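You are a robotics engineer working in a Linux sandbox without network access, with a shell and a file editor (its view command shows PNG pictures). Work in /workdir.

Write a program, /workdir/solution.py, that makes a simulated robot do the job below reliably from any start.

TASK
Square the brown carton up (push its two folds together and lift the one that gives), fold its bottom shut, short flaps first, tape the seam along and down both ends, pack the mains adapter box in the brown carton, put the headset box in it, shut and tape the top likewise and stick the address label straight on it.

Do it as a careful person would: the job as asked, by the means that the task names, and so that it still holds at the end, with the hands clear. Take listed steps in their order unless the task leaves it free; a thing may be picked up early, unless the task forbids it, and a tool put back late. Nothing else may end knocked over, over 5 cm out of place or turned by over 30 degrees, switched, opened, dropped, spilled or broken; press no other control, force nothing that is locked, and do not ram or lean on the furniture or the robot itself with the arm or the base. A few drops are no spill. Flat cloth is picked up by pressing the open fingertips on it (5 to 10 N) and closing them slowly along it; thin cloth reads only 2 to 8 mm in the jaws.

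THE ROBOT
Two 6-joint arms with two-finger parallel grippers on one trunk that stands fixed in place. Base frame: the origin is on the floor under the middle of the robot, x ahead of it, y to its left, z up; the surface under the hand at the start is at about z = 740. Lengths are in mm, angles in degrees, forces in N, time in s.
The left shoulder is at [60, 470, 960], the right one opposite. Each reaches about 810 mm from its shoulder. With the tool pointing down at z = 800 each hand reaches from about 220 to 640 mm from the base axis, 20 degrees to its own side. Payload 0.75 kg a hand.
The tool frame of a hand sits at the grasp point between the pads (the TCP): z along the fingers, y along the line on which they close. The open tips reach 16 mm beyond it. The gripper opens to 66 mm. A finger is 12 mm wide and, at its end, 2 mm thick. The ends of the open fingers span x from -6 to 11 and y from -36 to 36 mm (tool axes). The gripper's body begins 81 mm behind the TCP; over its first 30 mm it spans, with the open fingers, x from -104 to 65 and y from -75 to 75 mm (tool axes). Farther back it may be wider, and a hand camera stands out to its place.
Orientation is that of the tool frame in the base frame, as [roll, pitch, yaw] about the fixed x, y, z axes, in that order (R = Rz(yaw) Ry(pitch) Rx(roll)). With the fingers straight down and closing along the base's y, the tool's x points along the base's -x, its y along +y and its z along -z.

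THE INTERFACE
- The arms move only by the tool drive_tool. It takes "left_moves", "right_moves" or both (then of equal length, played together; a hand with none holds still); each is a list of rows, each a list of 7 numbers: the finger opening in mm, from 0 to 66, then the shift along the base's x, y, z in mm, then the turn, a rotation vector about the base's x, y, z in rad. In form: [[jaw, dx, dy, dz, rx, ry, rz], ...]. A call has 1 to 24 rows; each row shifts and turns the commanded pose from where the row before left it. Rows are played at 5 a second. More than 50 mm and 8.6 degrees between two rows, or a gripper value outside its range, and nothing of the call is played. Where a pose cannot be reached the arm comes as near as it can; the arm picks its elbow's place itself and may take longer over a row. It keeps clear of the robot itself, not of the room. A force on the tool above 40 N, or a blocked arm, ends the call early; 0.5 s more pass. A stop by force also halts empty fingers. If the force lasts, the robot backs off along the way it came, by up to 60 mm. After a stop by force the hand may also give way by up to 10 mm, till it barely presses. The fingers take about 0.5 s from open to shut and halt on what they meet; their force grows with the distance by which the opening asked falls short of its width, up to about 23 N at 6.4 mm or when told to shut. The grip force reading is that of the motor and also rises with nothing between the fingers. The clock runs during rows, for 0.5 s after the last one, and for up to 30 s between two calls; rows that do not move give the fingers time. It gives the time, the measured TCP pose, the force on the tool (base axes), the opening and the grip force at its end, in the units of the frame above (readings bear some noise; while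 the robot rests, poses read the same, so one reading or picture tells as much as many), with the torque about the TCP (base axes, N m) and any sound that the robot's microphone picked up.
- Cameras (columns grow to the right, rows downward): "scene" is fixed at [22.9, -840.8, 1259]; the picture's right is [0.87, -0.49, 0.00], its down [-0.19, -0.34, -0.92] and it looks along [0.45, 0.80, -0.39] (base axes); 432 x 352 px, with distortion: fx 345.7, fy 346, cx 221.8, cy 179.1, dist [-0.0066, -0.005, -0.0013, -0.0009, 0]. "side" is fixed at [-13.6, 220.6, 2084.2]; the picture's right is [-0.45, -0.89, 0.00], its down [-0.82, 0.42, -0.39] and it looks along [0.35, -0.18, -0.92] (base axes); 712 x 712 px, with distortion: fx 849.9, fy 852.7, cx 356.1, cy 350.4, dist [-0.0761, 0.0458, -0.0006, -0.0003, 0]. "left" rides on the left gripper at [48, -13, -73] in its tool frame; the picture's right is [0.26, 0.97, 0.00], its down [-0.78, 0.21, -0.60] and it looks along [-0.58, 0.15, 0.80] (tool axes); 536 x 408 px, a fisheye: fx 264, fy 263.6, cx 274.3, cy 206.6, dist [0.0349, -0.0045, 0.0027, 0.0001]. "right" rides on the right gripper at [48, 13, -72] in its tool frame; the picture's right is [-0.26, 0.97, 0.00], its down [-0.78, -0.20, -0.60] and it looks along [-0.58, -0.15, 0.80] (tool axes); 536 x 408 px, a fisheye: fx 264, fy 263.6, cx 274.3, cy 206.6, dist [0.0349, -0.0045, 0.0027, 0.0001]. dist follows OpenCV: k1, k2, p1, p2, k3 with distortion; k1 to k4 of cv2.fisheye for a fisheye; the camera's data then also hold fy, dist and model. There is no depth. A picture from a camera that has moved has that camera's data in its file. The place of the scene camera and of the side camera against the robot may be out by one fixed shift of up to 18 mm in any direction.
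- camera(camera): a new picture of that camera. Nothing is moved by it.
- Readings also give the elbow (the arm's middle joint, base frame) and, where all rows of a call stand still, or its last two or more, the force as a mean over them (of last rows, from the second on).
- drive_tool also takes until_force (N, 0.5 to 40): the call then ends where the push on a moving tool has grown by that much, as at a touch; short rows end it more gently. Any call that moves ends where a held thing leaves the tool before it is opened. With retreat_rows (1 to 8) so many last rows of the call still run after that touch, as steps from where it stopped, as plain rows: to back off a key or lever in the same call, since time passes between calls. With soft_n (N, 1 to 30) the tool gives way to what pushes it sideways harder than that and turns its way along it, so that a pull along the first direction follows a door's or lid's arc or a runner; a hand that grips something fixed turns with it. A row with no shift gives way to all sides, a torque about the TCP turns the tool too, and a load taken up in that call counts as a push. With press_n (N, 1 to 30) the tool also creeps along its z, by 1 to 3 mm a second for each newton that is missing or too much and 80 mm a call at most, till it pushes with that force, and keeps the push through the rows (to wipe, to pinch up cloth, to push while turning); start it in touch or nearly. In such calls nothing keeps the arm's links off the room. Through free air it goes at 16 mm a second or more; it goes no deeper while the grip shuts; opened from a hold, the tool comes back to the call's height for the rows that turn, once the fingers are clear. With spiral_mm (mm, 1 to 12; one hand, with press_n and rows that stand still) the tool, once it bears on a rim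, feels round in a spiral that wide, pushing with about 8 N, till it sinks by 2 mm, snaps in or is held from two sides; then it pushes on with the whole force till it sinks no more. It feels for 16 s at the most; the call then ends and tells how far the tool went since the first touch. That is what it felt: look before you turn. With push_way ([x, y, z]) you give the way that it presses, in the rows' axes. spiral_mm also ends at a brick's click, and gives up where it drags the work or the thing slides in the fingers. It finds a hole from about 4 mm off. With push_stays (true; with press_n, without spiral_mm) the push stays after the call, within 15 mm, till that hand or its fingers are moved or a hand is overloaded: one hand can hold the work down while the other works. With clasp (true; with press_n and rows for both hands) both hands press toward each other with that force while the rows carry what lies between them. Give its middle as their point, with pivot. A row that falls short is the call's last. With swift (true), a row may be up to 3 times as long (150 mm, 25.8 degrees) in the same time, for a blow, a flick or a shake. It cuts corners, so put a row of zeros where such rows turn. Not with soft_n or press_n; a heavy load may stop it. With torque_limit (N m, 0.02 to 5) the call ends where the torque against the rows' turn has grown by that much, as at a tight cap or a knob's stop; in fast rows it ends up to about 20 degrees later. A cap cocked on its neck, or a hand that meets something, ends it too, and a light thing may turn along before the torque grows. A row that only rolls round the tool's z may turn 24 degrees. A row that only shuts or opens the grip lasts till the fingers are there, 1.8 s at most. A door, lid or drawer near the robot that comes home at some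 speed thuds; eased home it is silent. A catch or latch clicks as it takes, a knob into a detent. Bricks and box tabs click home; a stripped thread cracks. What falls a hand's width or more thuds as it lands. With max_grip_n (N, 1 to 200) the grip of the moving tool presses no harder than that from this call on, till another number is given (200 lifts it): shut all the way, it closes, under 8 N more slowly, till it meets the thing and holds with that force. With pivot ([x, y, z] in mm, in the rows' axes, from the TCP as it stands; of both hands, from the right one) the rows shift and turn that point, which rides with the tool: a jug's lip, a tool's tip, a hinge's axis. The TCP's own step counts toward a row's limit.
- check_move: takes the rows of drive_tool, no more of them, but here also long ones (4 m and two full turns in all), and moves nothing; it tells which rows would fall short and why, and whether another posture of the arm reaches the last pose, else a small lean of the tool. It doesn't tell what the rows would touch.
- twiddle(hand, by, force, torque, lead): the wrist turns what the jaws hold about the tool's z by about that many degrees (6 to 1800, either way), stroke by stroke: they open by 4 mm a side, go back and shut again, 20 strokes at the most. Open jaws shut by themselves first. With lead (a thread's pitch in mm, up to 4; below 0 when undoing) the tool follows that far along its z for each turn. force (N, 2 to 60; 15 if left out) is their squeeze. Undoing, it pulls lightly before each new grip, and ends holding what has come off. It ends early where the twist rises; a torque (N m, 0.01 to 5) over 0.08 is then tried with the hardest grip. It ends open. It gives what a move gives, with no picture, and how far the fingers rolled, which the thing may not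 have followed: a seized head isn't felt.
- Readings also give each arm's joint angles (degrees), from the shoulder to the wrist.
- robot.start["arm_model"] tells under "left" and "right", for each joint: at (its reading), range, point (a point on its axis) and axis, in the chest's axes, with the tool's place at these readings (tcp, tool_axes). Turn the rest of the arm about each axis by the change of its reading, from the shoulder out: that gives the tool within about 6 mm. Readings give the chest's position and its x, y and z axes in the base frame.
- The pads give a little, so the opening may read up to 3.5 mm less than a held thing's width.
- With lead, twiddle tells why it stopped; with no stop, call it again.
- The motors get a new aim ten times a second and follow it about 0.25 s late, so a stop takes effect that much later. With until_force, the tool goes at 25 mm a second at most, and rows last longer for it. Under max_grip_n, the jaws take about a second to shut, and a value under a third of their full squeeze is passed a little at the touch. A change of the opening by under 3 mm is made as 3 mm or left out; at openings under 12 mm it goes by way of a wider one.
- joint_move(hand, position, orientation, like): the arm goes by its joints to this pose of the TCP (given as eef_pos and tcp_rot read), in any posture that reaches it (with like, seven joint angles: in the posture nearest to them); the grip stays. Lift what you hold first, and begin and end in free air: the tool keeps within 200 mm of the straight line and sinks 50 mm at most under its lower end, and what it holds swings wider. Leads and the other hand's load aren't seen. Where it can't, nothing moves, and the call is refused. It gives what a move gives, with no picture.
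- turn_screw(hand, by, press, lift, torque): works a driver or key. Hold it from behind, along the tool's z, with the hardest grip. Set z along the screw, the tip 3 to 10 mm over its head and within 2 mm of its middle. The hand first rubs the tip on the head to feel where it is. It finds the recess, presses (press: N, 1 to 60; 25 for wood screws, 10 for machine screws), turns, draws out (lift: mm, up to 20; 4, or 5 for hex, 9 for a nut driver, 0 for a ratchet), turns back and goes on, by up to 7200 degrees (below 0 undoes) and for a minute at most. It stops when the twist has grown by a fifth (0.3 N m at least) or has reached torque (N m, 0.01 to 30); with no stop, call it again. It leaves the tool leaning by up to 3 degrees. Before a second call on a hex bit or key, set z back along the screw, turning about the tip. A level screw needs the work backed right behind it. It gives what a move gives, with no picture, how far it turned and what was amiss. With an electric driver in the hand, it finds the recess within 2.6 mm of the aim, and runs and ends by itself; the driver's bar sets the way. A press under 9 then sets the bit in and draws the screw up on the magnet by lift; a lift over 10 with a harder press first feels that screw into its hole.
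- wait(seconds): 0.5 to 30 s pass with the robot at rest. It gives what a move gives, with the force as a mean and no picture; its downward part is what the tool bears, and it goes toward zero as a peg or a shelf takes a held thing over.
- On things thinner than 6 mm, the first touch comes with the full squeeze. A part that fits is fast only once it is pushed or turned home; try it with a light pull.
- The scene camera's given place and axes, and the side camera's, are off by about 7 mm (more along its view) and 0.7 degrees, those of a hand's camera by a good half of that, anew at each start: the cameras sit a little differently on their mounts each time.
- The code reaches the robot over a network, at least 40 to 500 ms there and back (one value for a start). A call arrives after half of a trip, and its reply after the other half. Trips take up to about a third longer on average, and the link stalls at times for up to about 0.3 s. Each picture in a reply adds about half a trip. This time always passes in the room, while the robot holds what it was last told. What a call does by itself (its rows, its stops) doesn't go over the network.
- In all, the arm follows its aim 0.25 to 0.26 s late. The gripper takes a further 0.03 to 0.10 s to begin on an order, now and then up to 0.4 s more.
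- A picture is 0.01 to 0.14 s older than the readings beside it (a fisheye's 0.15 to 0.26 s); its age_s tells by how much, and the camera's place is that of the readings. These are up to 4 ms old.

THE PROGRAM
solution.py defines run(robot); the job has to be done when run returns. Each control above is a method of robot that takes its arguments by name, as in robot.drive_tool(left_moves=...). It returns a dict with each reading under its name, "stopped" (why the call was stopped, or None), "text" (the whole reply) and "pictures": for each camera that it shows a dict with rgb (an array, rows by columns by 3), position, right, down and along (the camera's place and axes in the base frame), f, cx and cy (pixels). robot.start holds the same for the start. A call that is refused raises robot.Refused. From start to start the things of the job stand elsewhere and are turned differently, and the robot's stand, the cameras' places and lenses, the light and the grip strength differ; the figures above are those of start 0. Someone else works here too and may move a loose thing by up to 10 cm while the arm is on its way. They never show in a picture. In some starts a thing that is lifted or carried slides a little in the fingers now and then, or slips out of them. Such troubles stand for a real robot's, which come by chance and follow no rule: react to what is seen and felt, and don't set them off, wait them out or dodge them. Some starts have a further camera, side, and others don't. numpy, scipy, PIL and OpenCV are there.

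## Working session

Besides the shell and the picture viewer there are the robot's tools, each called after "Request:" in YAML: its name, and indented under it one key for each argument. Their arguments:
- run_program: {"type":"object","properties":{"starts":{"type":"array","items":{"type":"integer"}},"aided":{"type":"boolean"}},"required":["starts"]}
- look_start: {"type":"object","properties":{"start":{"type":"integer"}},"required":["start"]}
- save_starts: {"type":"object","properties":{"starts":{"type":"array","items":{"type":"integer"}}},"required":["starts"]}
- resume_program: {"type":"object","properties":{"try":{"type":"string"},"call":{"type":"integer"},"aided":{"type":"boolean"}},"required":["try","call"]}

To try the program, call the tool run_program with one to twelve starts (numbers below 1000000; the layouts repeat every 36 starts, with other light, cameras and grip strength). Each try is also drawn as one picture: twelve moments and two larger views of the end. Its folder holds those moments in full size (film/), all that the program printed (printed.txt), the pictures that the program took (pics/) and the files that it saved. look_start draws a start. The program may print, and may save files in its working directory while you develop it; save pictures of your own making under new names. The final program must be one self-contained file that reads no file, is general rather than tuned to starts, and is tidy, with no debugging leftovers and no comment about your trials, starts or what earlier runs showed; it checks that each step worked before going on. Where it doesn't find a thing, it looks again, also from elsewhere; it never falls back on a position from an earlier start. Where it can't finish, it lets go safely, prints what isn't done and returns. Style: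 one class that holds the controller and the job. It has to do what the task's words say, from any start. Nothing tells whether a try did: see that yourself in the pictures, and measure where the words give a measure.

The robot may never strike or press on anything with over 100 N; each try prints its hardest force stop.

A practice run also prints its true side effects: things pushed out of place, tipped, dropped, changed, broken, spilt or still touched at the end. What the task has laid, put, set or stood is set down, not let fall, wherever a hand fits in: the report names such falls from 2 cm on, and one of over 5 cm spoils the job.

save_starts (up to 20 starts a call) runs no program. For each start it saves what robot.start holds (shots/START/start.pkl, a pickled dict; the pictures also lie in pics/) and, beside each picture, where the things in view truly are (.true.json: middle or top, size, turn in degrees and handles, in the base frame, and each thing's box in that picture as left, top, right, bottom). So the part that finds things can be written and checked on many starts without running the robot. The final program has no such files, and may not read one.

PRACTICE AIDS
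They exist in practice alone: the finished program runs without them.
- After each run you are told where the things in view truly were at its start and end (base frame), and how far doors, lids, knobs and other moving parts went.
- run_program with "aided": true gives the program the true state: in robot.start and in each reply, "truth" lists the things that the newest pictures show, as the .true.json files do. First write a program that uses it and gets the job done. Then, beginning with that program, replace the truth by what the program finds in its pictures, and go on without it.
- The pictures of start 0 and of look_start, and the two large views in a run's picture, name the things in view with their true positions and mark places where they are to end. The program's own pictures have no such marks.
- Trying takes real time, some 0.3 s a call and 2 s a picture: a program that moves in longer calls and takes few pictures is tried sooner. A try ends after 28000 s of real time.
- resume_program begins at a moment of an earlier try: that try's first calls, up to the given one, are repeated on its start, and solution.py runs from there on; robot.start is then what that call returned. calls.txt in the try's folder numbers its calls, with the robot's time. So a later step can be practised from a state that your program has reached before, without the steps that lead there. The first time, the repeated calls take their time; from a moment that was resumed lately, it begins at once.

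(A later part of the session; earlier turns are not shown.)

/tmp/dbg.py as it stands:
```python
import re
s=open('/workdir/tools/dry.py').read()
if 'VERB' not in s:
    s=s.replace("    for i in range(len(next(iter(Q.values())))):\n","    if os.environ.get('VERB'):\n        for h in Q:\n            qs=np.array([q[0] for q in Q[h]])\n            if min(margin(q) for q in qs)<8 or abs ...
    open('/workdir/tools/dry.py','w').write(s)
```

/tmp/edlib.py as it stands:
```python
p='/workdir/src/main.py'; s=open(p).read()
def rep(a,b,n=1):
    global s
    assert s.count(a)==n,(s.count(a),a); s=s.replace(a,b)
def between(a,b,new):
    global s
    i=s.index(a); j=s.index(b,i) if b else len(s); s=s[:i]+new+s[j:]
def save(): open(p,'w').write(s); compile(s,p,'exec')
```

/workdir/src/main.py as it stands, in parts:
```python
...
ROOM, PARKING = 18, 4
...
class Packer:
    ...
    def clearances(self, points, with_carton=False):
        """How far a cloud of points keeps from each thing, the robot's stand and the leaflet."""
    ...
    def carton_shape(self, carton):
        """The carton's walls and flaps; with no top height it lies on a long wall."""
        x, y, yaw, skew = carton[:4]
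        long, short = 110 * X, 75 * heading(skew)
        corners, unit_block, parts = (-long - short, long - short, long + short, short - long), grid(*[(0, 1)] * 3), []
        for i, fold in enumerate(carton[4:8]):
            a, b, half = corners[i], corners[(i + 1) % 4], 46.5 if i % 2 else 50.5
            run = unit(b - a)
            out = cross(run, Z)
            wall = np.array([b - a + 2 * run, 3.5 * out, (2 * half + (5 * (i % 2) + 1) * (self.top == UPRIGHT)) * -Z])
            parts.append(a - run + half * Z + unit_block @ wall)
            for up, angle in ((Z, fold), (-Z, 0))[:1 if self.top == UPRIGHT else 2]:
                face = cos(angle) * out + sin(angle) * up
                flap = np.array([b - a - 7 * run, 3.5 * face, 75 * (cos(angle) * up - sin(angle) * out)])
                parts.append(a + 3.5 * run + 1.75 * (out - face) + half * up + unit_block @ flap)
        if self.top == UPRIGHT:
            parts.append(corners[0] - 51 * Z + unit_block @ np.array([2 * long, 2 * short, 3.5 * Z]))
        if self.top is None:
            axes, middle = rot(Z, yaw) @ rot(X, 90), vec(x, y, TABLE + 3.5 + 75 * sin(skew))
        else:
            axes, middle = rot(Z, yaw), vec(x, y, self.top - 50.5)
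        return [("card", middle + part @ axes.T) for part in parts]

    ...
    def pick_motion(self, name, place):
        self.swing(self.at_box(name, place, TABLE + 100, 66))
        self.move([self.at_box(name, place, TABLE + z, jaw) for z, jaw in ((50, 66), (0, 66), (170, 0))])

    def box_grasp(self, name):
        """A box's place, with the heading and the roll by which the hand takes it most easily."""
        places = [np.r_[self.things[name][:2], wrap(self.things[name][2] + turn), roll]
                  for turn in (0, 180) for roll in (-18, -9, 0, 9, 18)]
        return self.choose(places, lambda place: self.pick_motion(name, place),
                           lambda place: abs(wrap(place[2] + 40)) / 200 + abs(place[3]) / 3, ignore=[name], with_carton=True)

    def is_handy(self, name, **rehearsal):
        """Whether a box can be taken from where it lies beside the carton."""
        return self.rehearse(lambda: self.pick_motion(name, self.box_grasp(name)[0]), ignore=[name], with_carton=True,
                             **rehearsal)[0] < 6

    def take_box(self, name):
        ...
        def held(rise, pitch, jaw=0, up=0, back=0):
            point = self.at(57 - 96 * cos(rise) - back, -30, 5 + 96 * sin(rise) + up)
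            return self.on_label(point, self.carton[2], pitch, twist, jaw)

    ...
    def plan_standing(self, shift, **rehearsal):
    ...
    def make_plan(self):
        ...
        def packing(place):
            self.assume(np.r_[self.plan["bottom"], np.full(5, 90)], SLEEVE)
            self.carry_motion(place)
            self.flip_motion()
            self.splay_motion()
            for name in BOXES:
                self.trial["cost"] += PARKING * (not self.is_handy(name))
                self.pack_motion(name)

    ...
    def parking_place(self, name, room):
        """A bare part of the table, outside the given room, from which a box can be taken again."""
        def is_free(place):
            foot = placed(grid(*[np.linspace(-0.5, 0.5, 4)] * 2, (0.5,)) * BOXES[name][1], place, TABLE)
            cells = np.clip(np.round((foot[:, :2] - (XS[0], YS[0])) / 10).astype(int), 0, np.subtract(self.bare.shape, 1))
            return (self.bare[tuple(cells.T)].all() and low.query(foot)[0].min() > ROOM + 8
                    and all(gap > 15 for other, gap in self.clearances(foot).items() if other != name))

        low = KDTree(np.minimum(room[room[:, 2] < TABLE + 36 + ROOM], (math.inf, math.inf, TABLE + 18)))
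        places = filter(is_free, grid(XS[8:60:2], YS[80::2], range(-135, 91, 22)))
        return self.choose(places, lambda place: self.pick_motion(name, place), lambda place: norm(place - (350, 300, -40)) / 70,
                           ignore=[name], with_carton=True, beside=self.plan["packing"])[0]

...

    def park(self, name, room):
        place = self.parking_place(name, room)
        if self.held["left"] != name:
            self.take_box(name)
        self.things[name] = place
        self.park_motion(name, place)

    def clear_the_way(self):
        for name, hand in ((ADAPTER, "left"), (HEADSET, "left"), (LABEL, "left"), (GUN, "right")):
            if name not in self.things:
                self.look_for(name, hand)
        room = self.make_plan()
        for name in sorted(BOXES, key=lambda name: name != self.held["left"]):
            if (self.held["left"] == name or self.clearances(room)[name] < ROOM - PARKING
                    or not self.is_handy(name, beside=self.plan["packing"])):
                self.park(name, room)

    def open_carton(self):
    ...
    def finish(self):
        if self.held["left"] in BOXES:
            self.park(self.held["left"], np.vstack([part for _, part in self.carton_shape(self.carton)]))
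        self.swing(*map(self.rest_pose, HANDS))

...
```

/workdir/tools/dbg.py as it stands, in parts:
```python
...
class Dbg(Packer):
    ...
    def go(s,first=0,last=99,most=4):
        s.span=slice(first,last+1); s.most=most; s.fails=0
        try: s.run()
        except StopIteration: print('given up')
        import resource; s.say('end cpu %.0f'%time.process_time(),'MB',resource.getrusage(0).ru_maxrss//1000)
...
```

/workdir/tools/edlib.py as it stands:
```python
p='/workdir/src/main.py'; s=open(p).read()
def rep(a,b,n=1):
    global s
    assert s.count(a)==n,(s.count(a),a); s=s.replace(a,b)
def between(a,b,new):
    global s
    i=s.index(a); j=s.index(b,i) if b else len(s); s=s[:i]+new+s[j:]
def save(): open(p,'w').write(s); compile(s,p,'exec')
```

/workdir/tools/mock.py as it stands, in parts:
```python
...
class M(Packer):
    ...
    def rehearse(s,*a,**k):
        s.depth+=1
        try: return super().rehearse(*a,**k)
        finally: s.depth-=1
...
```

View /workdir/view/a.png

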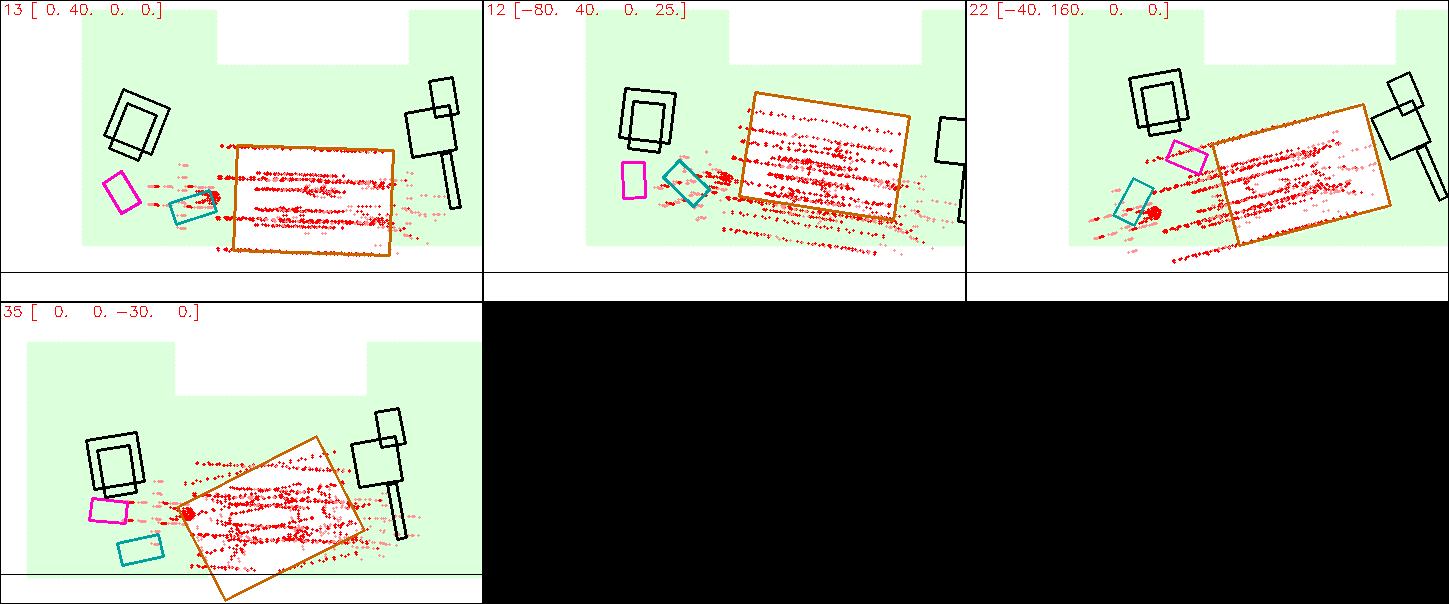

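```bash
cd /workdir; python3 - <<'E'
import sys; sys.path.insert(0,'tools')
from edlib import *
rep('''    def is_handy(self, name, **rehearsal):
        """Whether a box can be taken from where it lies beside the carton."""
        return self.rehearse(lambda: self.pick_motion(name, self.box_grasp(name)[0]), ignore=[name], with_carton=True,
                             **rehearsal)[0] < 6
''','''    def pick_cost(self, name, **rehearsal):
        """How hard a box is to take from where it lies beside the carton."""
        return self.rehearse(lambda: self.pick_motion(name, self.box_grasp(name)[0]), ignore=[name], with_carton=True,
                             **rehearsal)[0]
''')
rep("PARKING * (not self.is_handy(name))","min(PARKING, self.pick_cost(name))")
rep('''"""A bare part of the table, outside the given room, from which a box can be taken again."""''','''"""A bare part of the table, outside the given room, from which a box can be taken again, and its cost."""''')
rep('''ignore=[name], with_carton=True, beside=self.plan["packing"])[0]''','''ignore=[name], with_carton=True, beside=self.plan["packing"])[:2]''')
rep('''    def park(self, name, room):
        place = self.parking_place(name, room)
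        if self.held''','''    def park(self, name, place):
        if self.held''')
rep('''            if (self.held["left"] == name or self.clearances(room)[name] < ROOM - PARKING
                    or not self.is_handy(name, beside=self.plan["packing"])):
                self.park(name, room)
''','''            clearance = -ROOM if self.held["left"] == name else self.clearances(room)[name]
            staying = max(0, ROOM - clearance, 30 - 4 * clearance) + self.pick_cost(name, beside=self.plan["packing"])
            if staying > PARKING:
                place, cost = self.parking_place(name, room)
                if cost < staying:
                    self.park(name, place)
''')
rep('''            self.park(self.held["left"], np.vstack([part for _, part in self.carton_shape(self.carton)]))
''','''            room = np.vstack([part for _, part in self.carton_shape(self.carton)])
            self.park(self.held["left"], self.parking_place(self.held["left"], room)[0])
''')
rep('''        if self.top is None:
            self.plan_standing(0)''','''        if self.top is None:
            if self.carton[3] <= 14:
                self.open_carton()
            self.plan_standing(0)''')
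save()
E
cat > solution.py <<'E'
import sys; sys.path.insert(0,'/workdir/tools')
from dbg import *
def run(robot):
    d=Dbg(robot,2400); d.trace=('push_folds','drag_motion','fold_long_flaps','tape_motion','fold_short_flaps','stand_motion','square_motion','lay_label','pull_label','flip_motion','carry_motion','pack_motion','take_box','take_gun','put_gun_back','splay_motion'); d.pics=('fold_long_flaps','tape_motion'); d.go(most=4)
E
export OMP_NUM_THREADS=1; (timeout 500 python3 tools/mock.py 13 0 2 14 > /tmp/m1 2>&1 & timeout 500 python3 tools/mock.py 35 23 6 21 >/tmp/m2 2>&1; wait); cat /tmp/m1 /tmp/m2
```

```text
13 14s bo374,-95,-48 !8 pa359,-40,-90 !8 op0,40,0,0 to374,-95,-48 st389,-60 P660,240,-69 !6 TAKEm r0 c58 P520,40,63 !37{addr: 6}
0 8s bo345,-95,-44 pa345,-70,-82 op-80,0,0,0 to375,-95,-48 st360,-150 P300,300,-69 TAKEm r0 c59
2 14s bo340,-95,-44 !5 pa340,-70,-82 !8 op-40,80,0,-25 to370,-95,-48 st355,-60 P440,200,-3 TAKEm r0 c57 P560,200,85 TAKEh r0 c50
14 23s bo355,-120,-52 !8 pa340,-70,-82 !8 op0,0,0,25 !10{stan: -2} to340,-145,-52 !6 st340,-120 !29{addr: -3, stan: -1} P400,220,-47 TAKEm r0 c82 P500,220,-47 TAKEh r0 c61
35 26s bo340,-95,-44 pa340,-70,-82 !13 op0,0,-30,0 !10{tape: 12} to370,-95,-48 st355,-30 P340,360,-47 TAKEm r0 c48 P280,280,-47 TAKEh r18 c3
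23 17s bo349,-70,-40 pa349,-100,-82 !10 op0,40,0,-25 to349,-120,-48 st364,-30 !8 P340,260,-3 TAKEm r0 c39 P460,260,-3 TAKEh r0 c33
6 32s bo340,-95,-44 pa340,-40,-82 !11 op-120,0,0,0 !26{tape: 0} to370,-95,-48 st340,-30 !13{tape: 9} P360,300,-47 TAKEm r0 c40 P420,360,-25 TAKEh r0 c36
21 20s bo340,-95,-44 pa340,-70,-82 op-80,40,-30,0 !6{stan: 3} to370,-95,-48 st355,-120 P340,320,-3 TAKEm r0 c32 P580,320,-3 TAKEh r0 c23
```

Request:
run_program:
  starts: [107,49,86,78,74,95,103,130,72,93,84,45]
  aided: true

```text
start 107: the program ran to its end; ended at 622 s after 420 calls; force stops 0; side effects: mo carton back bottom is still touched; mo carton front bottom is still touched; mo gun is still touched; picture: runs/089_start107/film.png
truly, at the start (base frame, mm): brown carton middle [280.0, -78.0, 742.0], turned -63.0 degrees; mains adapter box middle [240.0, 166.0, 758.0], turned 102.0 degrees; brown carton inside top [240.0, -98.0, 818.0], turned -63.0 degrees; headset box middle [332.0, 241.0, 756.0], turned -96.0 degrees; address label middle [426.0, 222.0, 815.0], turned -81.0 degrees; brown carton front top flap middle [359.0, -37.0, 742.0], turned to 0.0 degrees (shut 90.0, open 0.0); brown carton left top flap middle [339.0, -8.0, 748.0], turned to 0.0 degrees (shut 90.0, open 0.0); brown carton left wall middle [264.0, -47.0, 748.0], turned to 2.0 degrees (shut 90.0, open 0.0); brown carton back wall middle [349.0, -211.0, 751.0], turned to 178.0 degrees (shut 90.0, open 0.0); brown carton back top flap middle [428.0, -170.0, 751.0], turned to 0.0 degrees (shut 90.0, open 0.0); brown carton front bottom flap middle [201.0, -119.0, 742.0], turned to 0.0 degrees (shut 90.0, open 0.0); brown carton left bottom flap middle [188.0, -86.0,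 748.0], turned to 0.0 degrees (shut 90.0, open 0.0); brown carton back bottom flap middle [270.0, -252.0, 751.0], turned to 0.0 degrees (shut 90.0, open 0.0); label feeder middle [452.0, 226.0, 777.0], turned -81.0 degrees; leaflet middle [672.0, -54.0, 873.0], turned -87.0 degrees; blue tape gun middle [361.0, -417.0, 769.0], turned 9.0 degrees
truly, at the end (base frame, mm): brown carton middle [290.0, -147.0, 866.0], turned -36.0 degrees; mains adapter box middle [360.0, 349.0, 758.0], turned -47.0 degrees; brown carton inside top [336.0, -85.0, 911.0], turned -36.0 degrees; headset box middle [258.0, 350.0, 756.0], turned -90.0 degrees; address label middle [426.0, 222.0, 815.0], turned -81.0 degrees; brown carton left bottom flap middle [277.0, -43.0, 913.0], turned to 90.0 degrees (shut 90.0, open 0.0); brown carton front bottom flap middle [313.0, -116.0, 917.0], turned to 90.3 degrees (shut 90.0, open 0.0); brown carton back bottom flap middle [361.0, -56.0, 917.0], turned to 90.3 degrees (shut 90.0, open 0.0); blue tape gun middle [432.0, -170.0, 1052.0], turned -171.0 degrees; brown carton left wall middle [247.0, -20.0, 866.0], turned to 88.5 degrees (shut 90.0, open 0.0); brown carton back wall middle [384.0, -25.0, 866.0], turned to 91.5 degrees (shut 90.0, open 0.0); brown carton right bottom flap middle [397.0, -129.0, 913.0], turned to 90.0 degrees (shut 90.0, open 0.0); brown carton left top flap middle [247.0, -20.0, 781.0], turned to -0.0 degrees (shut 90.0, open 0.0); brown carton front top flap middle [291.0, -145.0, 777.0], turned to 2.7 degrees (shut 90.0, open 0.0); brown carton right wall middle [427.0, -152.0, 866.0], turned to 88.5 degrees (shut 90.0, open 0.0); brown carton back top flap middle [384.0, -24.0, 778.0], turned to -0.7 degrees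 (shut 90.0, open 0.0)
truly, parts that move: brown carton front top flap turns from 90 (shut) to 0 (open) degrees: 0 at the start, -0.8 to 4.5 on the way, 2.7 at the end; brown carton left top flap turns from 90 (shut) to 0 (open) degrees: 0 at the start, 0 to 0 on the way, -0 at the end; brown carton left wall turns from 90 (shut) to 0 (open) degrees: 2 at the start, 2 to 135 on the way, 88.5 at the end; brown carton back wall turns from 90 (shut) to 0 (open) degrees: 178 at the start, 45 to 178 on the way, 91.5 at the end; brown carton back top flap turns from 90 (shut) to 0 (open) degrees: 0 at the start, -2.1 to 2.3 on the way, -0.7 at the end; brown carton front bottom flap turns from 90 (shut) to 0 (open) degrees: 0 at the start, -10.2 to 90.3 on the way, 90.3 at the end; brown carton left bottom flap turns from 90 (shut) to 0 (open) degrees: 0 at the start, 0 to 107.9 on the way, 90 at the end; brown carton back bottom flap turns from 90 (shut) to 0 (open) degrees: 0 at the start, -0.4 to 90.3 on the way, 90.3 at the end
FAIL shut and tape the bottom RuntimeError('the right wrist would whirl round')
FAIL shut and tape the bottom RuntimeError('the roller does not meet the carton')
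FAIL shut and tape the bottom RuntimeError('the roller does not meet the carton')
FAIL shut and tape the bottom RuntimeError('the roller does not meet the carton')
given up

start 49: the program ran to its end; ended at 939 s after 475 calls; force stops 0; side effects: none; picture: runs/089_start49/film.png
truly, at the start (base frame, mm): brown carton middle [355.0, -171.0, 742.0], turned -92.0 degrees; mains adapter box middle [336.0, 41.0, 758.0], turned -72.0 degrees; brown carton inside top [310.0, -170.0, 818.0], turned -92.0 degrees; headset box middle [371.0, 210.0, 756.0], turned -148.0 degrees; address label middle [516.0, 183.0, 815.0], turned -112.0 degrees; label feeder middle [540.0, 173.0, 777.0], turned -112.0 degrees; brown carton left bottom flap middle [271.0, -134.0, 748.0], turned to 0.0 degrees (shut 90.0, open 0.0); brown carton front bottom flap middle [266.0, -169.0, 742.0], turned to 0.0 degrees (shut 90.0, open 0.0); brown carton left wall middle [356.0, -136.0, 748.0], turned to 2.0 degrees (shut 90.0, open 0.0); brown carton left top flap middle [441.0, -139.0, 748.0], turned to 0.0 degrees (shut 90.0, open 0.0); brown carton back bottom flap middle [261.0, -318.0, 751.0], turned to 0.0 degrees (shut 90.0, open 0.0); brown carton front top flap middle [444.0, -174.0, 742.0], turned to 0.0 degrees (shut 90.0, open 0.0); brown carton back wall middle [350.0, -321.0, 751.0], turned to 178.0 degrees (shut 90.0, open 0.0); brown carton back top flap middle [439.0, -324.0, 751.0], turned to 0.0 degrees (shut 90.0, open 0.0)
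truly, at the end (base frame, mm): brown carton middle [428.0, -41.0, 792.0], turned -41.0 degrees; mains adapter box middle [409.0, -128.0, 765.0], turned 140.0 degrees; brown carton inside top [378.0, -100.0, 748.0], turned -41.0 degrees; headset box middle [328.0, -59.0, 763.0], turned -39.0 degrees; address label middle [358.0, -123.0, 845.0], turned -130.0 degrees; brown carton back top flap middle [348.0, -125.0, 843.0], turned to 90.1 degrees (shut 90.0, open 0.0); brown carton right top flap middle [433.0, -144.0, 839.0], turned to 89.9 degrees (shut 90.0, open 0.0); brown carton back wall middle [324.0, -154.0, 792.0], turned to 87.8 degrees (shut 90.0, open 0.0); brown carton front top flap middle [403.0, -70.0, 843.0], turned to 90.2 degrees (shut 90.0, open 0.0); brown carton left top flap middle [319.0, -51.0, 839.0], turned to 89.9 degrees (shut 90.0, open 0.0); brown carton right wall middle [461.0, -170.0, 792.0], turned to 92.2 degrees (shut 90.0, open 0.0); brown carton back bottom flap middle [348.0, -125.0, 742.0], turned to 90.0 degrees (shut 90.0, open 0.0); brown carton left wall middle [291.0, -25.0, 792.0], turned to 92.2 degrees (shut 90.0, open 0.0); label feeder middle [540.0, 173.0, 777.0], turned -112.0 degrees; brown carton left bottom flap middle [319.0, -51.0, 745.0], turned to 89.7 degrees (shut 90.0, open 0.0); brown carton front bottom flap middle [403.0, -70.0, 742.0], turned to 90.0 degrees (shut 90.0, open 0.0)
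truly, parts that move: brown carton left bottom flap turns from 90 (shut) to 0 (open) degrees: 0 at the start, -0.1 to 106.7 on the way, 89.7 at the end; brown carton front bottom flap turns from 90 (shut) to 0 (open) degrees: 0 at the start, -7.1 to 90.3 on the way, 90 at the end; brown carton left wall turns from 90 (shut) to 0 (open) degrees: 2 at the start, 2 to 135 on the way, 92.2 at the end; brown carton left top flap turns from 90 (shut) to 0 (open) degrees: 0 at the start, 0 to 111.6 on the way, 89.9 at the end; brown carton back bottom flap turns from 90 (shut) to 0 (open) degrees: 0 at the start, 0 to 90.3 on the way, 90 at the end; brown carton front top flap turns from 90 (shut) to 0 (open) degrees: 0 at the start, -10.1 to 90.3 on the way, 90.2 at the end; brown carton back wall turns from 90 (shut) to 0 (open) degrees: 178 at the start, 45 to 178 on the way, 87.8 at the end; brown carton back top flap turns from 90 (shut) to 0 (open) degrees: 0 at the start, -14.1 to 90.3 on the way, 90.1 at the end
The job is done.

start 86: the program ran to its end; ended at 1092 s after 605 calls; force stops 0; side effects: none; picture: runs/089_start86/film.png
truly, at the start (base frame, mm): brown carton middle [335.0, -227.0, 742.0], turned -102.0 degrees; mains adapter box middle [387.0, 124.0, 758.0], turned -84.0 degrees; brown carton inside top [292.0, -218.0, 818.0], turned -102.0 degrees; headset box middle [270.0, 43.0, 756.0], turned 168.0 degrees; address label middle [494.0, -21.0, 815.0], turned -104.0 degrees; brown carton back top flap middle [391.0, -392.0, 751.0], turned to 0.0 degrees (shut 90.0, open 0.0); brown carton front top flap middle [422.0, -246.0, 742.0], turned to 0.0 degrees (shut 90.0, open 0.0); brown carton left top flap middle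 [426.0, -211.0, 748.0], turned to 0.0 degrees (shut 90.0, open 0.0); label feeder middle [519.0, -28.0, 777.0], turned -104.0 degrees; brown carton back wall middle [304.0, -374.0, 751.0], turned to 178.0 degrees (shut 90.0, open 0.0); brown carton left wall middle [343.0, -193.0, 748.0], turned to 2.0 degrees (shut 90.0, open 0.0); leaflet middle [740.0, -379.0, 873.0], turned -98.0 degrees; brown carton left bottom flap middle [260.0, -176.0, 748.0], turned to 0.0 degrees (shut 90.0, open 0.0); brown carton back bottom flap middle [218.0, -356.0, 751.0], turned to 0.0 degrees (shut 90.0, open 0.0); brown carton front bottom flap middle [249.0, -209.0, 742.0], turned to 0.0 degrees (shut 90.0, open 0.0); blue tape gun middle [393.0, -618.0, 769.0], turned -15.0 degrees
truly, at the end (base frame, mm): brown carton middle [413.0, -128.0, 792.0], turned -40.0 degrees; mains adapter box middle [398.0, -213.0, 765.0], turned -41.0 degrees; headset box middle [314.0, -144.0, 763.0], turned 142.0 degrees; address label middle [346.0, -210.0, 845.0], turned -131.0 degrees; brown carton back top flap middle [334.0, -212.0, 843.0], turned to 90.1 degrees (shut 90.0, open 0.0); brown carton right top flap middle [418.0, -231.0, 839.0], turned to 89.9 degrees (shut 90.0, open 0.0); brown carton front top flap middle [388.0, -157.0, 843.0], turned to 90.2 degrees (shut 90.0, open 0.0); brown carton left top flap middle [304.0, -137.0, 839.0], turned to 89.9 degrees (shut 90.0, open 0.0); brown carton back wall middle [309.0, -241.0, 792.0], turned to 87.9 degrees (shut 90.0, open 0.0); brown carton right wall middle [446.0, -257.0, 792.0], turned to 92.1 degrees (shut 90.0, open 0.0); brown carton left wall middle [276.0, -111.0, 792.0], turned to 92.1 degrees (shut 90.0, open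 0.0); brown carton left bottom flap middle [304.0, -137.0, 745.0], turned to 89.7 degrees (shut 90.0, open 0.0); brown carton front bottom flap middle [388.0, -157.0, 742.0], turned to 90.0 degrees (shut 90.0, open 0.0); label feeder middle [519.0, -28.0, 777.0], turned -104.0 degrees
truly, parts that move: brown carton back top flap turns from 90 (shut) to 0 (open) degrees: 0 at the start, -25.8 to 90.3 on the way, 90.1 at the end; brown carton front top flap turns from 90 (shut) to 0 (open) degrees: 0 at the start, -10.6 to 90.3 on the way, 90.2 at the end; brown carton left top flap turns from 90 (shut) to 0 (open) degrees: 0 at the start, 0 to 117.7 on the way, 89.9 at the end; brown carton back wall turns from 90 (shut) to 0 (open) degrees: 178 at the start, 45 to 178 on the way, 87.9 at the end; brown carton left wall turns from 90 (shut) to 0 (open) degrees: 2 at the start, 2 to 135 on the way, 92.1 at the end; brown carton left bottom flap turns from 90 (shut) to 0 (open) degrees: 0 at the start, -6.2 to 104.3 on the way, 89.7 at the end; brown carton back bottom flap turns from 90 (shut) to 0 (open) degrees: 0 at the start, -0.4 to 90.3 on the way, 90 at the end; brown carton front bottom flap turns from 90 (shut) to 0 (open) degrees: 0 at the start, -10.2 to 90.3 on the way, 90 at the end
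FAIL open the carton RuntimeError('the walls have not parted')
FAIL shut and tape the top RuntimeError('a long flap is jammed')
The job is done.

start 78: the program ran to its end; ended at 974 s after 513 calls; force stops 0; side effects: mo carton back bottom is still touched; mo carton front bottom is still touched; picture: runs/089_start78/film.png
truly, at the start (base frame, mm): brown carton middle [446.0, -60.0, 742.0], turned -84.0 degrees; mains adapter box middle [310.0, 222.0, 758.0], turned -129.0 degrees; brown carton inside top [401.0, -65.0, 818.0], turned -84.0 degrees; headset box middle [339.0, 109.0, 756.0], turned 15.0 degrees; address label middle [471.0, 153.0, 815.0], turned -108.0 degrees; label feeder middle [495.0, 145.0, 777.0], turned -108.0 degrees; brown carton left bottom flap middle [358.0, -34.0, 748.0], turned to 0.0 degrees (shut 90.0, open 0.0); brown carton front bottom flap middle [357.0, -69.0, 742.0], turned to 0.0 degrees (shut 90.0, open 0.0); brown carton left wall middle [442.0, -26.0, 748.0], turned to 2.0 degrees (shut 90.0, open 0.0); brown carton back bottom flap middle [372.0, -218.0, 751.0], turned to 0.0 degrees (shut 90.0, open 0.0); brown carton back wall middle [460.0, -210.0, 751.0], turned to 178.0 degrees (shut 90.0, open 0.0); brown carton left top flap middle [527.0, -17.0, 748.0], turned to 0.0 degrees (shut 90.0, open 0.0); brown carton front top flap middle [534.0, -52.0, 742.0], turned to 0.0 degrees (shut 90.0, open 0.0); brown carton back top flap middle [549.0, -201.0, 751.0], turned to 0.0 degrees (shut 90.0, open 0.0); blue tape gun middle [372.0, -422.0, 769.0], turned 10.0 degrees; leaflet middle [745.0, -6.0, 873.0], turned -96.0 degrees
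truly, at the end (base frame, mm): brown carton middle [276.0, -142.0, 866.0], turned -43.0 degrees; mains adapter box middle [362.0, 322.0, 758.0], turned -47.0 degrees; brown carton inside top [328.0, -85.0, 911.0], turned -43.0 degrees; headset box middle [264.0, 301.0, 756.0], turned -47.0 degrees; address label middle [471.0, 153.0, 815.0], turned -108.0 degrees; brown carton left bottom flap middle [273.0, -33.0, 913.0], turned to 90.0 degrees (shut 90.0, open 0.0); brown carton back bottom flap middle [351.0, -54.0, 917.0], turned to 90.3 degrees (shut 90.0, open 0.0); brown carton front bottom flap middle [302.0, -114.0, 917.0], turned to 90.3 degrees (shut 90.0, open 0.0); brown carton left wall middle [244.0, -8.0, 866.0], turned to 91.6 degrees (shut 90.0, open 0.0); brown carton back wall middle [377.0, -26.0, 866.0], turned to 88.4 degrees (shut 90.0, open 0.0); brown carton right bottom flap middle [379.0, -135.0, 913.0], turned to 90.0 degrees (shut 90.0, open 0.0); brown carton back top flap middle [376.0, -26.0, 778.0], turned to 0.4 degrees (shut 90.0, open 0.0); brown carton right wall middle [408.0, -160.0, 866.0], turned to 91.6 degrees (shut 90.0, open 0.0); brown carton front top flap middle [276.0, -141.0, 778.0], turned to 0.7 degrees (shut 90.0, open 0.0); brown carton right top flap middle [408.0, -159.0, 782.0], turned to 1.4 degrees (shut 90.0, open 0.0); burnt heater middle [456.0, -719.0, 783.0], turned -90.0 degrees
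truly, parts that move: brown carton left bottom flap turns from 90 (shut) to 0 (open) degrees: 0 at the start, -1.1 to 109.3 on the way, 90 at the end; brown carton front bottom flap turns from 90 (shut) to 0 (open) degrees: 0 at the start, -5.9 to 90.3 on the way, 90.3 at the end; brown carton left wall turns from 90 (shut) to 0 (open) degrees: 2 at the start, 2 to 135 on the way, 91.6 at the end; brown carton back bottom flap turns from 90 (shut) to 0 (open) degrees: 0 at the start, 0 to 90.3 on the way, 90.3 at the end; brown carton back wall turns from 90 (shut) to 0 (open) degrees: 178 at the start, 45 to 178 on the way, 88.4 at the end; brown carton left top flap turns from 90 (shut) to 0 (open) degrees: 0 at the start, -0.1 to 0 on the way, -0.1 at the end; brown carton front top flap turns from 90 (shut) to 0 (open) degrees: 0 at the start, -0.7 to 4 on the way, 0.7 at the end; brown carton back top flap turns from 90 (shut) to 0 (open) degrees: 0 at the start, -2.7 to 1.9 on the way, 0.4 at the end
FAIL open the carton RuntimeError('the walls have not parted')
FAIL open the carton RuntimeError('the walls have not parted')
FAIL shut and tape the bottom RuntimeError('a move was cut short (stopped in row 4 (right hand): the held thing left the tool; the commanded pose is n
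FAIL shut and tape the bottom RuntimeError('the tape gun is not to be seen')
given up

start 74: the program ran to its end; ended at 1059 s after 631 calls; force stops 0; side effects: mo carton back is still touched; mo carton left is still touched; mo carton back top is still touched; mo carton front top is still touched; mo gun is still touched; picture: runs/089_start74/film.png
truly, at the start (base frame, mm): brown carton middle [318.0, -258.0, 742.0], turned -81.0 degrees; mains adapter box middle [375.0, 17.0, 758.0], turned -13.0 degrees; brown carton inside top [274.0, -265.0, 818.0], turned -81.0 degrees; headset box middle [279.0, 167.0, 756.0], turned 136.0 degrees; address label middle [496.0, 68.0, 815.0], turned -108.0 degrees; brown carton back wall middle [342.0, -406.0, 751.0], turned to 178.0 degrees (shut 90.0, open 0.0); label feeder middle [521.0, 60.0, 777.0], turned -108.0 degrees; brown carton back bottom flap middle [255.0, -421.0, 751.0], turned to 0.0 degrees (shut 90.0, open 0.0); brown carton back top flap middle [430.0, -392.0, 751.0], turned to 0.0 degrees (shut 90.0, open 0.0); brown carton left wall middle [312.0, -224.0, 748.0], turned to 2.0 degrees (shut 90.0, open 0.0); brown carton front bottom flap middle [230.0, -273.0, 742.0], turned to 0.0 degrees (shut 90.0, open 0.0); brown carton front top flap middle [406.0, -244.0, 742.0], turned to 0.0 degrees (shut 90.0, open 0.0); brown carton left bottom flap middle [229.0, -237.0, 748.0], turned to 0.0 degrees (shut 90.0, open 0.0); brown carton left top flap middle [396.0, -210.0, 748.0], turned to 0.0 degrees (shut 90.0, open 0.0); blue tape gun middle [404.0, -627.0, 769.0], turned -10.0 degrees; leaflet middle [701.0, -319.0, 873.0], turned -85.0 degrees
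truly, at the end (base frame, mm): brown carton middle [359.0, 11.0, 792.0], turned -38.0 degrees; mains adapter box middle [347.0, -79.0, 765.0], turned -38.0 degrees; address label middle [496.0, 68.0, 815.0], turned -108.0 degrees; brown carton front top flap middle [336.0, -18.0, 844.0], turned to 88.9 degrees (shut 90.0, open 0.0); brown carton back top flap middle [285.0, -77.0, 843.0], turned to 90.0 degrees (shut 90.0, open 0.0); brown carton left top flap middle [252.0, -3.0, 839.0], turned to 89.7 degrees (shut 90.0, open 0.0); blue tape gun middle [492.0, -184.0, 890.0], turned 151.0 degrees; brown carton right top flap middle [369.0, -93.0, 839.0], turned to 89.7 degrees (shut 90.0, open 0.0); brown carton back wall middle [261.0, -107.0, 792.0], turned to 88.6 degrees (shut 90.0, open 0.0); brown carton left wall middle [222.0, 22.0, 792.0], turned to 91.4 degrees (shut 90.0, open 0.0); brown carton right wall middle [398.0, -117.0, 792.0], turned to 91.4 degrees (shut 90.0, open 0.0); label feeder middle [521.0, 60.0, 777.0], turned -108.0 degrees; leaflet middle [701.0, -319.0, 873.0], turned -85.0 degrees
truly, parts that move: brown carton back wall turns from 90 (shut) to 0 (open) degrees: 178 at the start, 48.8 to 178 on the way, 88.6 at the end; brown carton back bottom flap turns from 90 (shut) to 0 (open) degrees: 0 at the start, -0.4 to 90.3 on the way, 90 at the end; brown carton back top flap turns from 90 (shut) to 0 (open) degrees: 0 at the start, -14.6 to 90.3 on the way, 90 at the end; brown carton left wall turns from 90 (shut) to 0 (open) degrees: 2 at the start, 2 to 131.2 on the way, 91.4 at the end; brown carton front bottom flap turns from 90 (shut) to 0 (open) degrees: 0 at the start, -1.3 to 90.3 on the way, 90 at the end; brown carton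 front top flap turns from 90 (shut) to 0 (open) degrees: 0 at the start, -11 to 90.3 on the way, 88.9 at the end; brown carton left bottom flap turns from 90 (shut) to 0 (open) degrees: 0 at the start, -0.2 to 110.6 on the way, 89.7 at the end; brown carton left top flap turns from 90 (shut) to 0 (open) degrees: 0 at the start, 0 to 111.7 on the way, 89.7 at the end
FAIL shut and tape the bottom RuntimeError('the roller does not meet the carton')
FAIL shut and tape the bottom RuntimeError('a move was cut short (stopped in row 4 (right hand): the held thing left the tool; the commanded pose is n
FAIL shut and tape the top RuntimeError('the roller does not meet the carton')
FAIL shut and tape the top RuntimeError('the roller does not meet the carton')
given up

start 95: the program ran to its end; ended at 977 s after 596 calls; force stops 0; side effects: mo carton left top is still touched; mo carton back top is still touched; mo carton front top is still touched; mo carton right top is still touched; picture: runs/089_start95/film.png
truly, at the start (base frame, mm): brown carton middle [365.0, -171.0, 742.0], turned -50.0 degrees; mains adapter box middle [310.0, 62.0, 758.0], turned 65.0 degrees; brown carton inside top [331.0, -199.0, 818.0], turned -50.0 degrees; headset box middle [433.0, 92.0, 756.0], turned 99.0 degrees; address label middle [547.0, 19.0, 815.0], turned -88.0 degrees; brown carton back wall middle [462.0, -285.0, 751.0], turned to 178.0 degrees (shut 90.0, open 0.0); brown carton back bottom flap middle [394.0, -342.0, 751.0], turned to 0.0 degrees (shut 90.0, open 0.0); brown carton right wall middle [485.0, -312.0, 744.0], turned to 2.0 degrees (shut 90.0, open 0.0); brown carton right bottom flap middle [420.0, -367.0, 744.0], turned to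 -0.0 degrees (shut 90.0, open 0.0); brown carton back top flap middle [530.0, -228.0, 751.0], turned to 0.0 degrees (shut 90.0, open 0.0); brown carton right top flap middle [549.0, -257.0, 744.0], turned to -0.0 degrees (shut 90.0, open 0.0); brown carton front bottom flap middle [297.0, -228.0, 742.0], turned to 0.0 degrees (shut 90.0, open 0.0); brown carton left wall middle [343.0, -144.0, 748.0], turned to 2.0 degrees (shut 90.0, open 0.0); brown carton left bottom flap middle [278.0, -198.0, 748.0], turned to 0.0 degrees (shut 90.0, open 0.0); brown carton front top flap middle [433.0, -113.0, 742.0], turned to 0.0 degrees (shut 90.0, open 0.0); brown carton left top flap middle [407.0, -89.0, 748.0], turned to 0.0 degrees (shut 90.0, open 0.0)
truly, at the end (base frame, mm): brown carton middle [422.0, -69.0, 792.0], turned -44.0 degrees; mains adapter box middle [407.0, -158.0, 765.0], turned 135.0 degrees; brown carton inside top [369.0, -124.0, 748.0], turned -44.0 degrees; headset box middle [332.0, -91.0, 763.0], turned 137.0 degrees; address label middle [547.0, 19.0, 815.0], turned -88.0 degrees; brown carton left top flap middle [316.0, -71.0, 822.0], turned to 117.1 degrees (shut 90.0, open 0.0); brown carton left wall middle [291.0, -48.0, 792.0], turned to 87.4 degrees (shut 90.0, open 0.0); brown carton left bottom flap middle [319.0, -73.0, 745.0], turned to 89.7 degrees (shut 90.0, open 0.0); brown carton front top flap middle [421.0, -70.0, 881.0], turned to 2.3 degrees (shut 90.0, open 0.0); brown carton back wall middle [320.0, -183.0, 792.0], turned to 92.6 degrees (shut 90.0, open 0.0); brown carton front bottom flap middle [396.0, -96.0, 742.0], turned to 90.0 degrees (shut 90.0, open 0.0); brown carton back bottom flap middle [346.0, -156.0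, 742.0], turned to 90.0 degrees (shut 90.0, open 0.0); brown carton right top flap middle [423.0, -179.0, 832.0], turned to 100.0 degrees (shut 90.0, open 0.0); brown carton back top flap middle [312.0, -192.0, 879.0], turned to -17.8 degrees (shut 90.0, open 0.0); brown carton right bottom flap middle [423.0, -179.0, 745.0], turned to 89.7 degrees (shut 90.0, open 0.0); brown carton right wall middle [451.0, -204.0, 792.0], turned to 87.4 degrees (shut 90.0, open 0.0)
truly, parts that move: brown carton back wall turns from 90 (shut) to 0 (open) degrees: 178 at the start, 45 to 178 on the way, 92.6 at the end; brown carton back bottom flap turns from 90 (shut) to 0 (open) degrees: 0 at the start, -0.7 to 90.3 on the way, 90 at the end; brown carton right wall turns from 90 (shut) to 0 (open) degrees: 2 at the start, 2 to 135 on the way, 87.4 at the end; brown carton right bottom flap turns from 90 (shut) to 0 (open) degrees: -0 at the start, -0.1 to 107.1 on the way, 89.7 at the end; brown carton back top flap turns from 90 (shut) to 0 (open) degrees: 0 at the start, -17.8 to 3.3 on the way, -17.8 at the end; brown carton right top flap turns from 90 (shut) to 0 (open) degrees: -0 at the start, -1.5 to 108 on the way, 100 at the end; brown carton front bottom flap turns from 90 (shut) to 0 (open) degrees: 0 at the start, -9.1 to 90.3 on the way, 90 at the end; brown carton left wall turns from 90 (shut) to 0 (open) degrees: 2 at the start, 2 to 135 on the way, 87.4 at the end
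FAIL shut and tape the bottom RuntimeError('the roller does not meet the carton')
FAIL shut and tape the bottom RuntimeError('the tape does not cover the seam')
FAIL pack the mains adapter box RuntimeError('the mains adapter box is not between the fingers')
FAIL shut and tape the top RuntimeError('a long flap is jammed')
given up

start 103: the program ran to its end; ended at 1002 s after 637 calls; force stops 0; side effects: mo carton front top is still touched; mo gun is still touched; mo gun does not stay where it was left; picture: runs/089_start103/film.png
truly, at the start (base frame, mm): brown carton middle [470.0, -58.0, 742.0], turned -83.0 degrees; mains adapter box middle [414.0, 166.0, 758.0], turned 102.0 degrees; brown carton inside top [426.0, -63.0, 818.0], turned -83.0 degrees; headset box middle [563.0, 151.0, 756.0], turned 61.0 degrees; address label middle [690.0, 247.0, 815.0], turned -77.0 degrees; brown carton left bottom flap middle [382.0, -33.0, 748.0], turned to 0.0 degrees (shut 90.0, open 0.0); brown carton front bottom flap middle [382.0, -68.0, 742.0], turned to 0.0 degrees (shut 90.0, open 0.0); brown carton back bottom flap middle [400.0, -217.0, 751.0], turned to 0.0 degrees (shut 90.0, open 0.0); brown carton left wall middle [466.0, -23.0, 748.0], turned to 2.0 degrees (shut 90.0, open 0.0); brown carton right bottom flap middle [408.0, -251.0, 744.0], turned to -0.0 degrees (shut 90.0, open 0.0); brown carton back wall middle [488.0, -207.0, 751.0], turned to 178.0 degrees (shut 90.0, open 0.0); label feeder middle [716.0, 253.0, 777.0], turned -77.0 degrees; brown carton right wall middle [492.0, -242.0, 744.0], turned to 2.0 degrees (shut 90.0, open 0.0); brown carton left top flap middle [551.0, -13.0, 748.0], turned to 0.0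 degrees (shut 90.0, open 0.0); brown carton front top flap middle [559.0, -47.0, 742.0], turned to 0.0 degrees (shut 90.0, open 0.0); brown carton back top flap middle [576.0, -196.0, 751.0], turned to 0.0 degrees (shut 90.0, open 0.0)
truly, at the end (base frame, mm): brown carton middle [512.0, -41.0, 792.0], turned -41.0 degrees; mains adapter box middle [507.0, -121.0, 765.0], turned -42.0 degrees; address label middle [690.0, 247.0, 815.0], turned -77.0 degrees; brown carton front top flap middle [487.0, -70.0, 843.0], turned to 90.3 degrees (shut 90.0, open 0.0); blue tape gun middle [320.0, 3.0, 955.0], turned -86.0 degrees; brown carton left top flap middle [406.0, -51.0, 839.0], turned to 90.0 degrees (shut 90.0, open 0.0); brown carton back top flap middle [437.0, -129.0, 843.0], turned to 90.2 degrees (shut 90.0, open 0.0); brown carton left wall middle [377.0, -26.0, 792.0], turned to 89.6 degrees (shut 90.0, open 0.0); brown carton right top flap middle [517.0, -148.0, 839.0], turned to 90.0 degrees (shut 90.0, open 0.0); brown carton back wall middle [412.0, -158.0, 792.0], turned to 90.4 degrees (shut 90.0, open 0.0); brown carton right wall middle [546.0, -173.0, 792.0], turned to 89.6 degrees (shut 90.0, open 0.0); label feeder middle [716.0, 253.0, 777.0], turned -77.0 degrees; leaflet middle [908.0, -56.0, 873.0], turned -86.0 degrees
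truly, parts that move: brown carton left bottom flap turns from 90 (shut) to 0 (open) degrees: 0 at the start, -6.1 to 106.8 on the way, 89.7 at the end; brown carton front bottom flap turns from 90 (shut) to 0 (open) degrees: 0 at the start, -4.4 to 90.3 on the way, 90 at the end; brown carton back bottom flap turns from 90 (shut) to 0 (open) degrees: 0 at the start, 0 to 90.3 on the way, 90 at the end; brown carton left wall turns from 90 (shut) to 0 (open) degrees: 2 at the start, 2 to 133.1 on the way, 89.6 at the end; brown carton right bottom flap turns from 90 (shut) to 0 (open) degrees: -0 at the start, -0 to 103.9 on the way, 89.7 at the end; brown carton back wall turns from 90 (shut) to 0 (open) degrees: 178 at the start, 46.9 to 178 on the way, 90.4 at the end; brown carton right wall turns from 90 (shut) to 0 (open) degrees: 2 at the start, 2 to 133.1 on the way, 89.6 at the end; brown carton left top flap turns from 90 (shut) to 0 (open) degrees: 0 at the start, 0 to 110.3 on the way, 90 at the end
FAIL shut and tape the bottom RuntimeError('the roller does not meet the carton')
FAIL pack the headset box RuntimeError('a move was cut short (stopped in row 4 (left hand): the held thing left the tool; the commanded pose is no
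FAIL shut and tape the top RuntimeError('the roller does not meet the carton')
FAIL shut and tape the top RuntimeError('the roller does not meet the carton')
given up

start 130: the program ran to its end; ended at 979 s after 625 calls; force stops 0; side effects: none; picture: runs/089_start130/film.png
truly, at the start (base frame, mm): brown carton middle [394.0, -227.0, 742.0], turned -75.0 degrees; mains adapter box middle [349.0, 101.0, 758.0], turned 153.0 degrees; brown carton inside top [351.0, -238.0, 818.0], turned -75.0 degrees; headset box middle [454.0, -26.0, 756.0], turned -113.0 degrees; address label middle [570.0, 36.0, 815.0], turned -80.0 degrees; brown carton back wall middle [432.0, -372.0, 751.0], turned to 178.0 degrees (shut 90.0, open 0.0); brown carton right wall middle [442.0, -406.0, 744.0], turned to 2.0 degrees (shut 90.0, open 0.0); brown carton back top flap middle [518.0, -349.0, 751.0], turned to 0.0 degrees (shut 90.0, open 0.0); brown carton back bottom flap middle [347.0, -395.0, 751.0], turned to 0.0 degrees (shut 90.0, open 0.0); brown carton right bottom flap middle [359.0, -427.0, 744.0], turned to -0.0 degrees (shut 90.0, open 0.0); brown carton left wall middle [384.0, -193.0, 748.0], turned to 2.0 degrees (shut 90.0, open 0.0); brown carton front top flap middle [479.0, -204.0, 742.0], turned to 0.0 degrees (shut 90.0, open 0.0); brown carton front bottom flap middle [308.0, -250.0, 742.0], turned to 0.0 degrees (shut 90.0, open 0.0); blue tape gun middle [492.0, -560.0, 769.0], turned 24.0 degrees; brown carton left top flap middle [467.0, -171.0, 748.0], turned to 0.0 degrees (shut 90.0, open 0.0); brown carton left bottom flap middle [302.0, -215.0, 748.0], turned to 0.0 degrees (shut 90.0, open 0.0)
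truly, at the end (base frame, mm): brown carton middle [387.0, -56.0, 792.0], turned -43.0 degrees; address label middle [305.0, -124.0, 845.0], turned -136.0 degrees; brown carton back top flap middle [305.0, -138.0, 843.0], turned to 90.3 degrees (shut 90.0, open 0.0); brown carton right top flap middle [388.0, -160.0, 839.0], turned to 90.0 degrees (shut 90.0, open 0.0); brown carton back wall middle [279.0, -166.0, 792.0], turned to 88.3 degrees (shut 90.0, open 0.0); brown carton front top flap middle [361.0, -84.0, 843.0], turned to 90.3 degrees (shut 90.0, open 0.0); brown carton right wall middle [415.0, -187.0, 792.0], turned to 91.7 degrees (shut 90.0, open 0.0); contact bar middle [423.0, 680.0, 760.0], turned -90.0 degrees; brown carton left top flap middle [278.0, -62.0, 839.0], turned to 90.0 degrees (shut 90.0, open 0.0); kit board middle [491.0, 615.0, 749.0], turned -90.0 degrees; booster board middle [488.0, 680.0, 762.0], turned -90.0 degrees; port lid middle [553.0, 680.0, 760.0], turned -90.0 degrees; brown carton left wall middle [251.0, -35.0, 792.0], turned to 91.7 degrees (shut 90.0, open 0.0); blue tape gun middle [501.0, -556.0, 769.0], turned 24.0 degrees
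truly, parts that move: brown carton back wall turns from 90 (shut) to 0 (open) degrees: 178 at the start, 45 to 178 on the way, 88.3 at the end; brown carton right wall turns from 90 (shut) to 0 (open) degrees: 2 at the start, 2 to 135 on the way, 91.7 at the end; brown carton back top flap turns from 90 (shut) to 0 (open) degrees: 0 at the start, -14.5 to 90.3 on the way, 90.3 at the end; brown carton back bottom flap turns from 90 (shut) to 0 (open) degrees: 0 at the start, 0 to 90.3 on the way, 90.1 at the end; brown carton right bottom flap turns from 90 (shut) to 0 (open) degrees: -0 at the start, -0.5 to 103 on the way, 89.8 at the end; brown carton left wall turns from 90 (shut) to 0 (open) degrees: 2 at the start, 2 to 135 on the way, 91.7 at the end; brown carton front top flap turns from 90 (shut) to 0 (open) degrees: 0 at the start, -10.4 to 90.3 on the way, 90.3 at the end; brown carton front bottom flap turns from 90 (shut) to 0 (open) degrees: 0 at the start, -8.4 to 90.3 on the way, 90 at the end
FAIL shut and tape the bottom RuntimeError('the roller does not meet the carton')
FAIL pack the headset box RuntimeError('the left arm cannot reach [562. 226. 810.]')
FAIL stick the label on RuntimeError('a move was cut short (stopped in row 3 (left hand): the held thing left the tool; the commanded pose is no
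FAIL stick the label on RuntimeError('the address label is not to be seen')
given up

start 72: the program ran to its end; ended at 682 s after 470 calls; force stops 0; side effects: mo carton back bottom is still touched; mo carton front bottom is still touched; mo gun is still touched; picture: runs/089_start72/film.png
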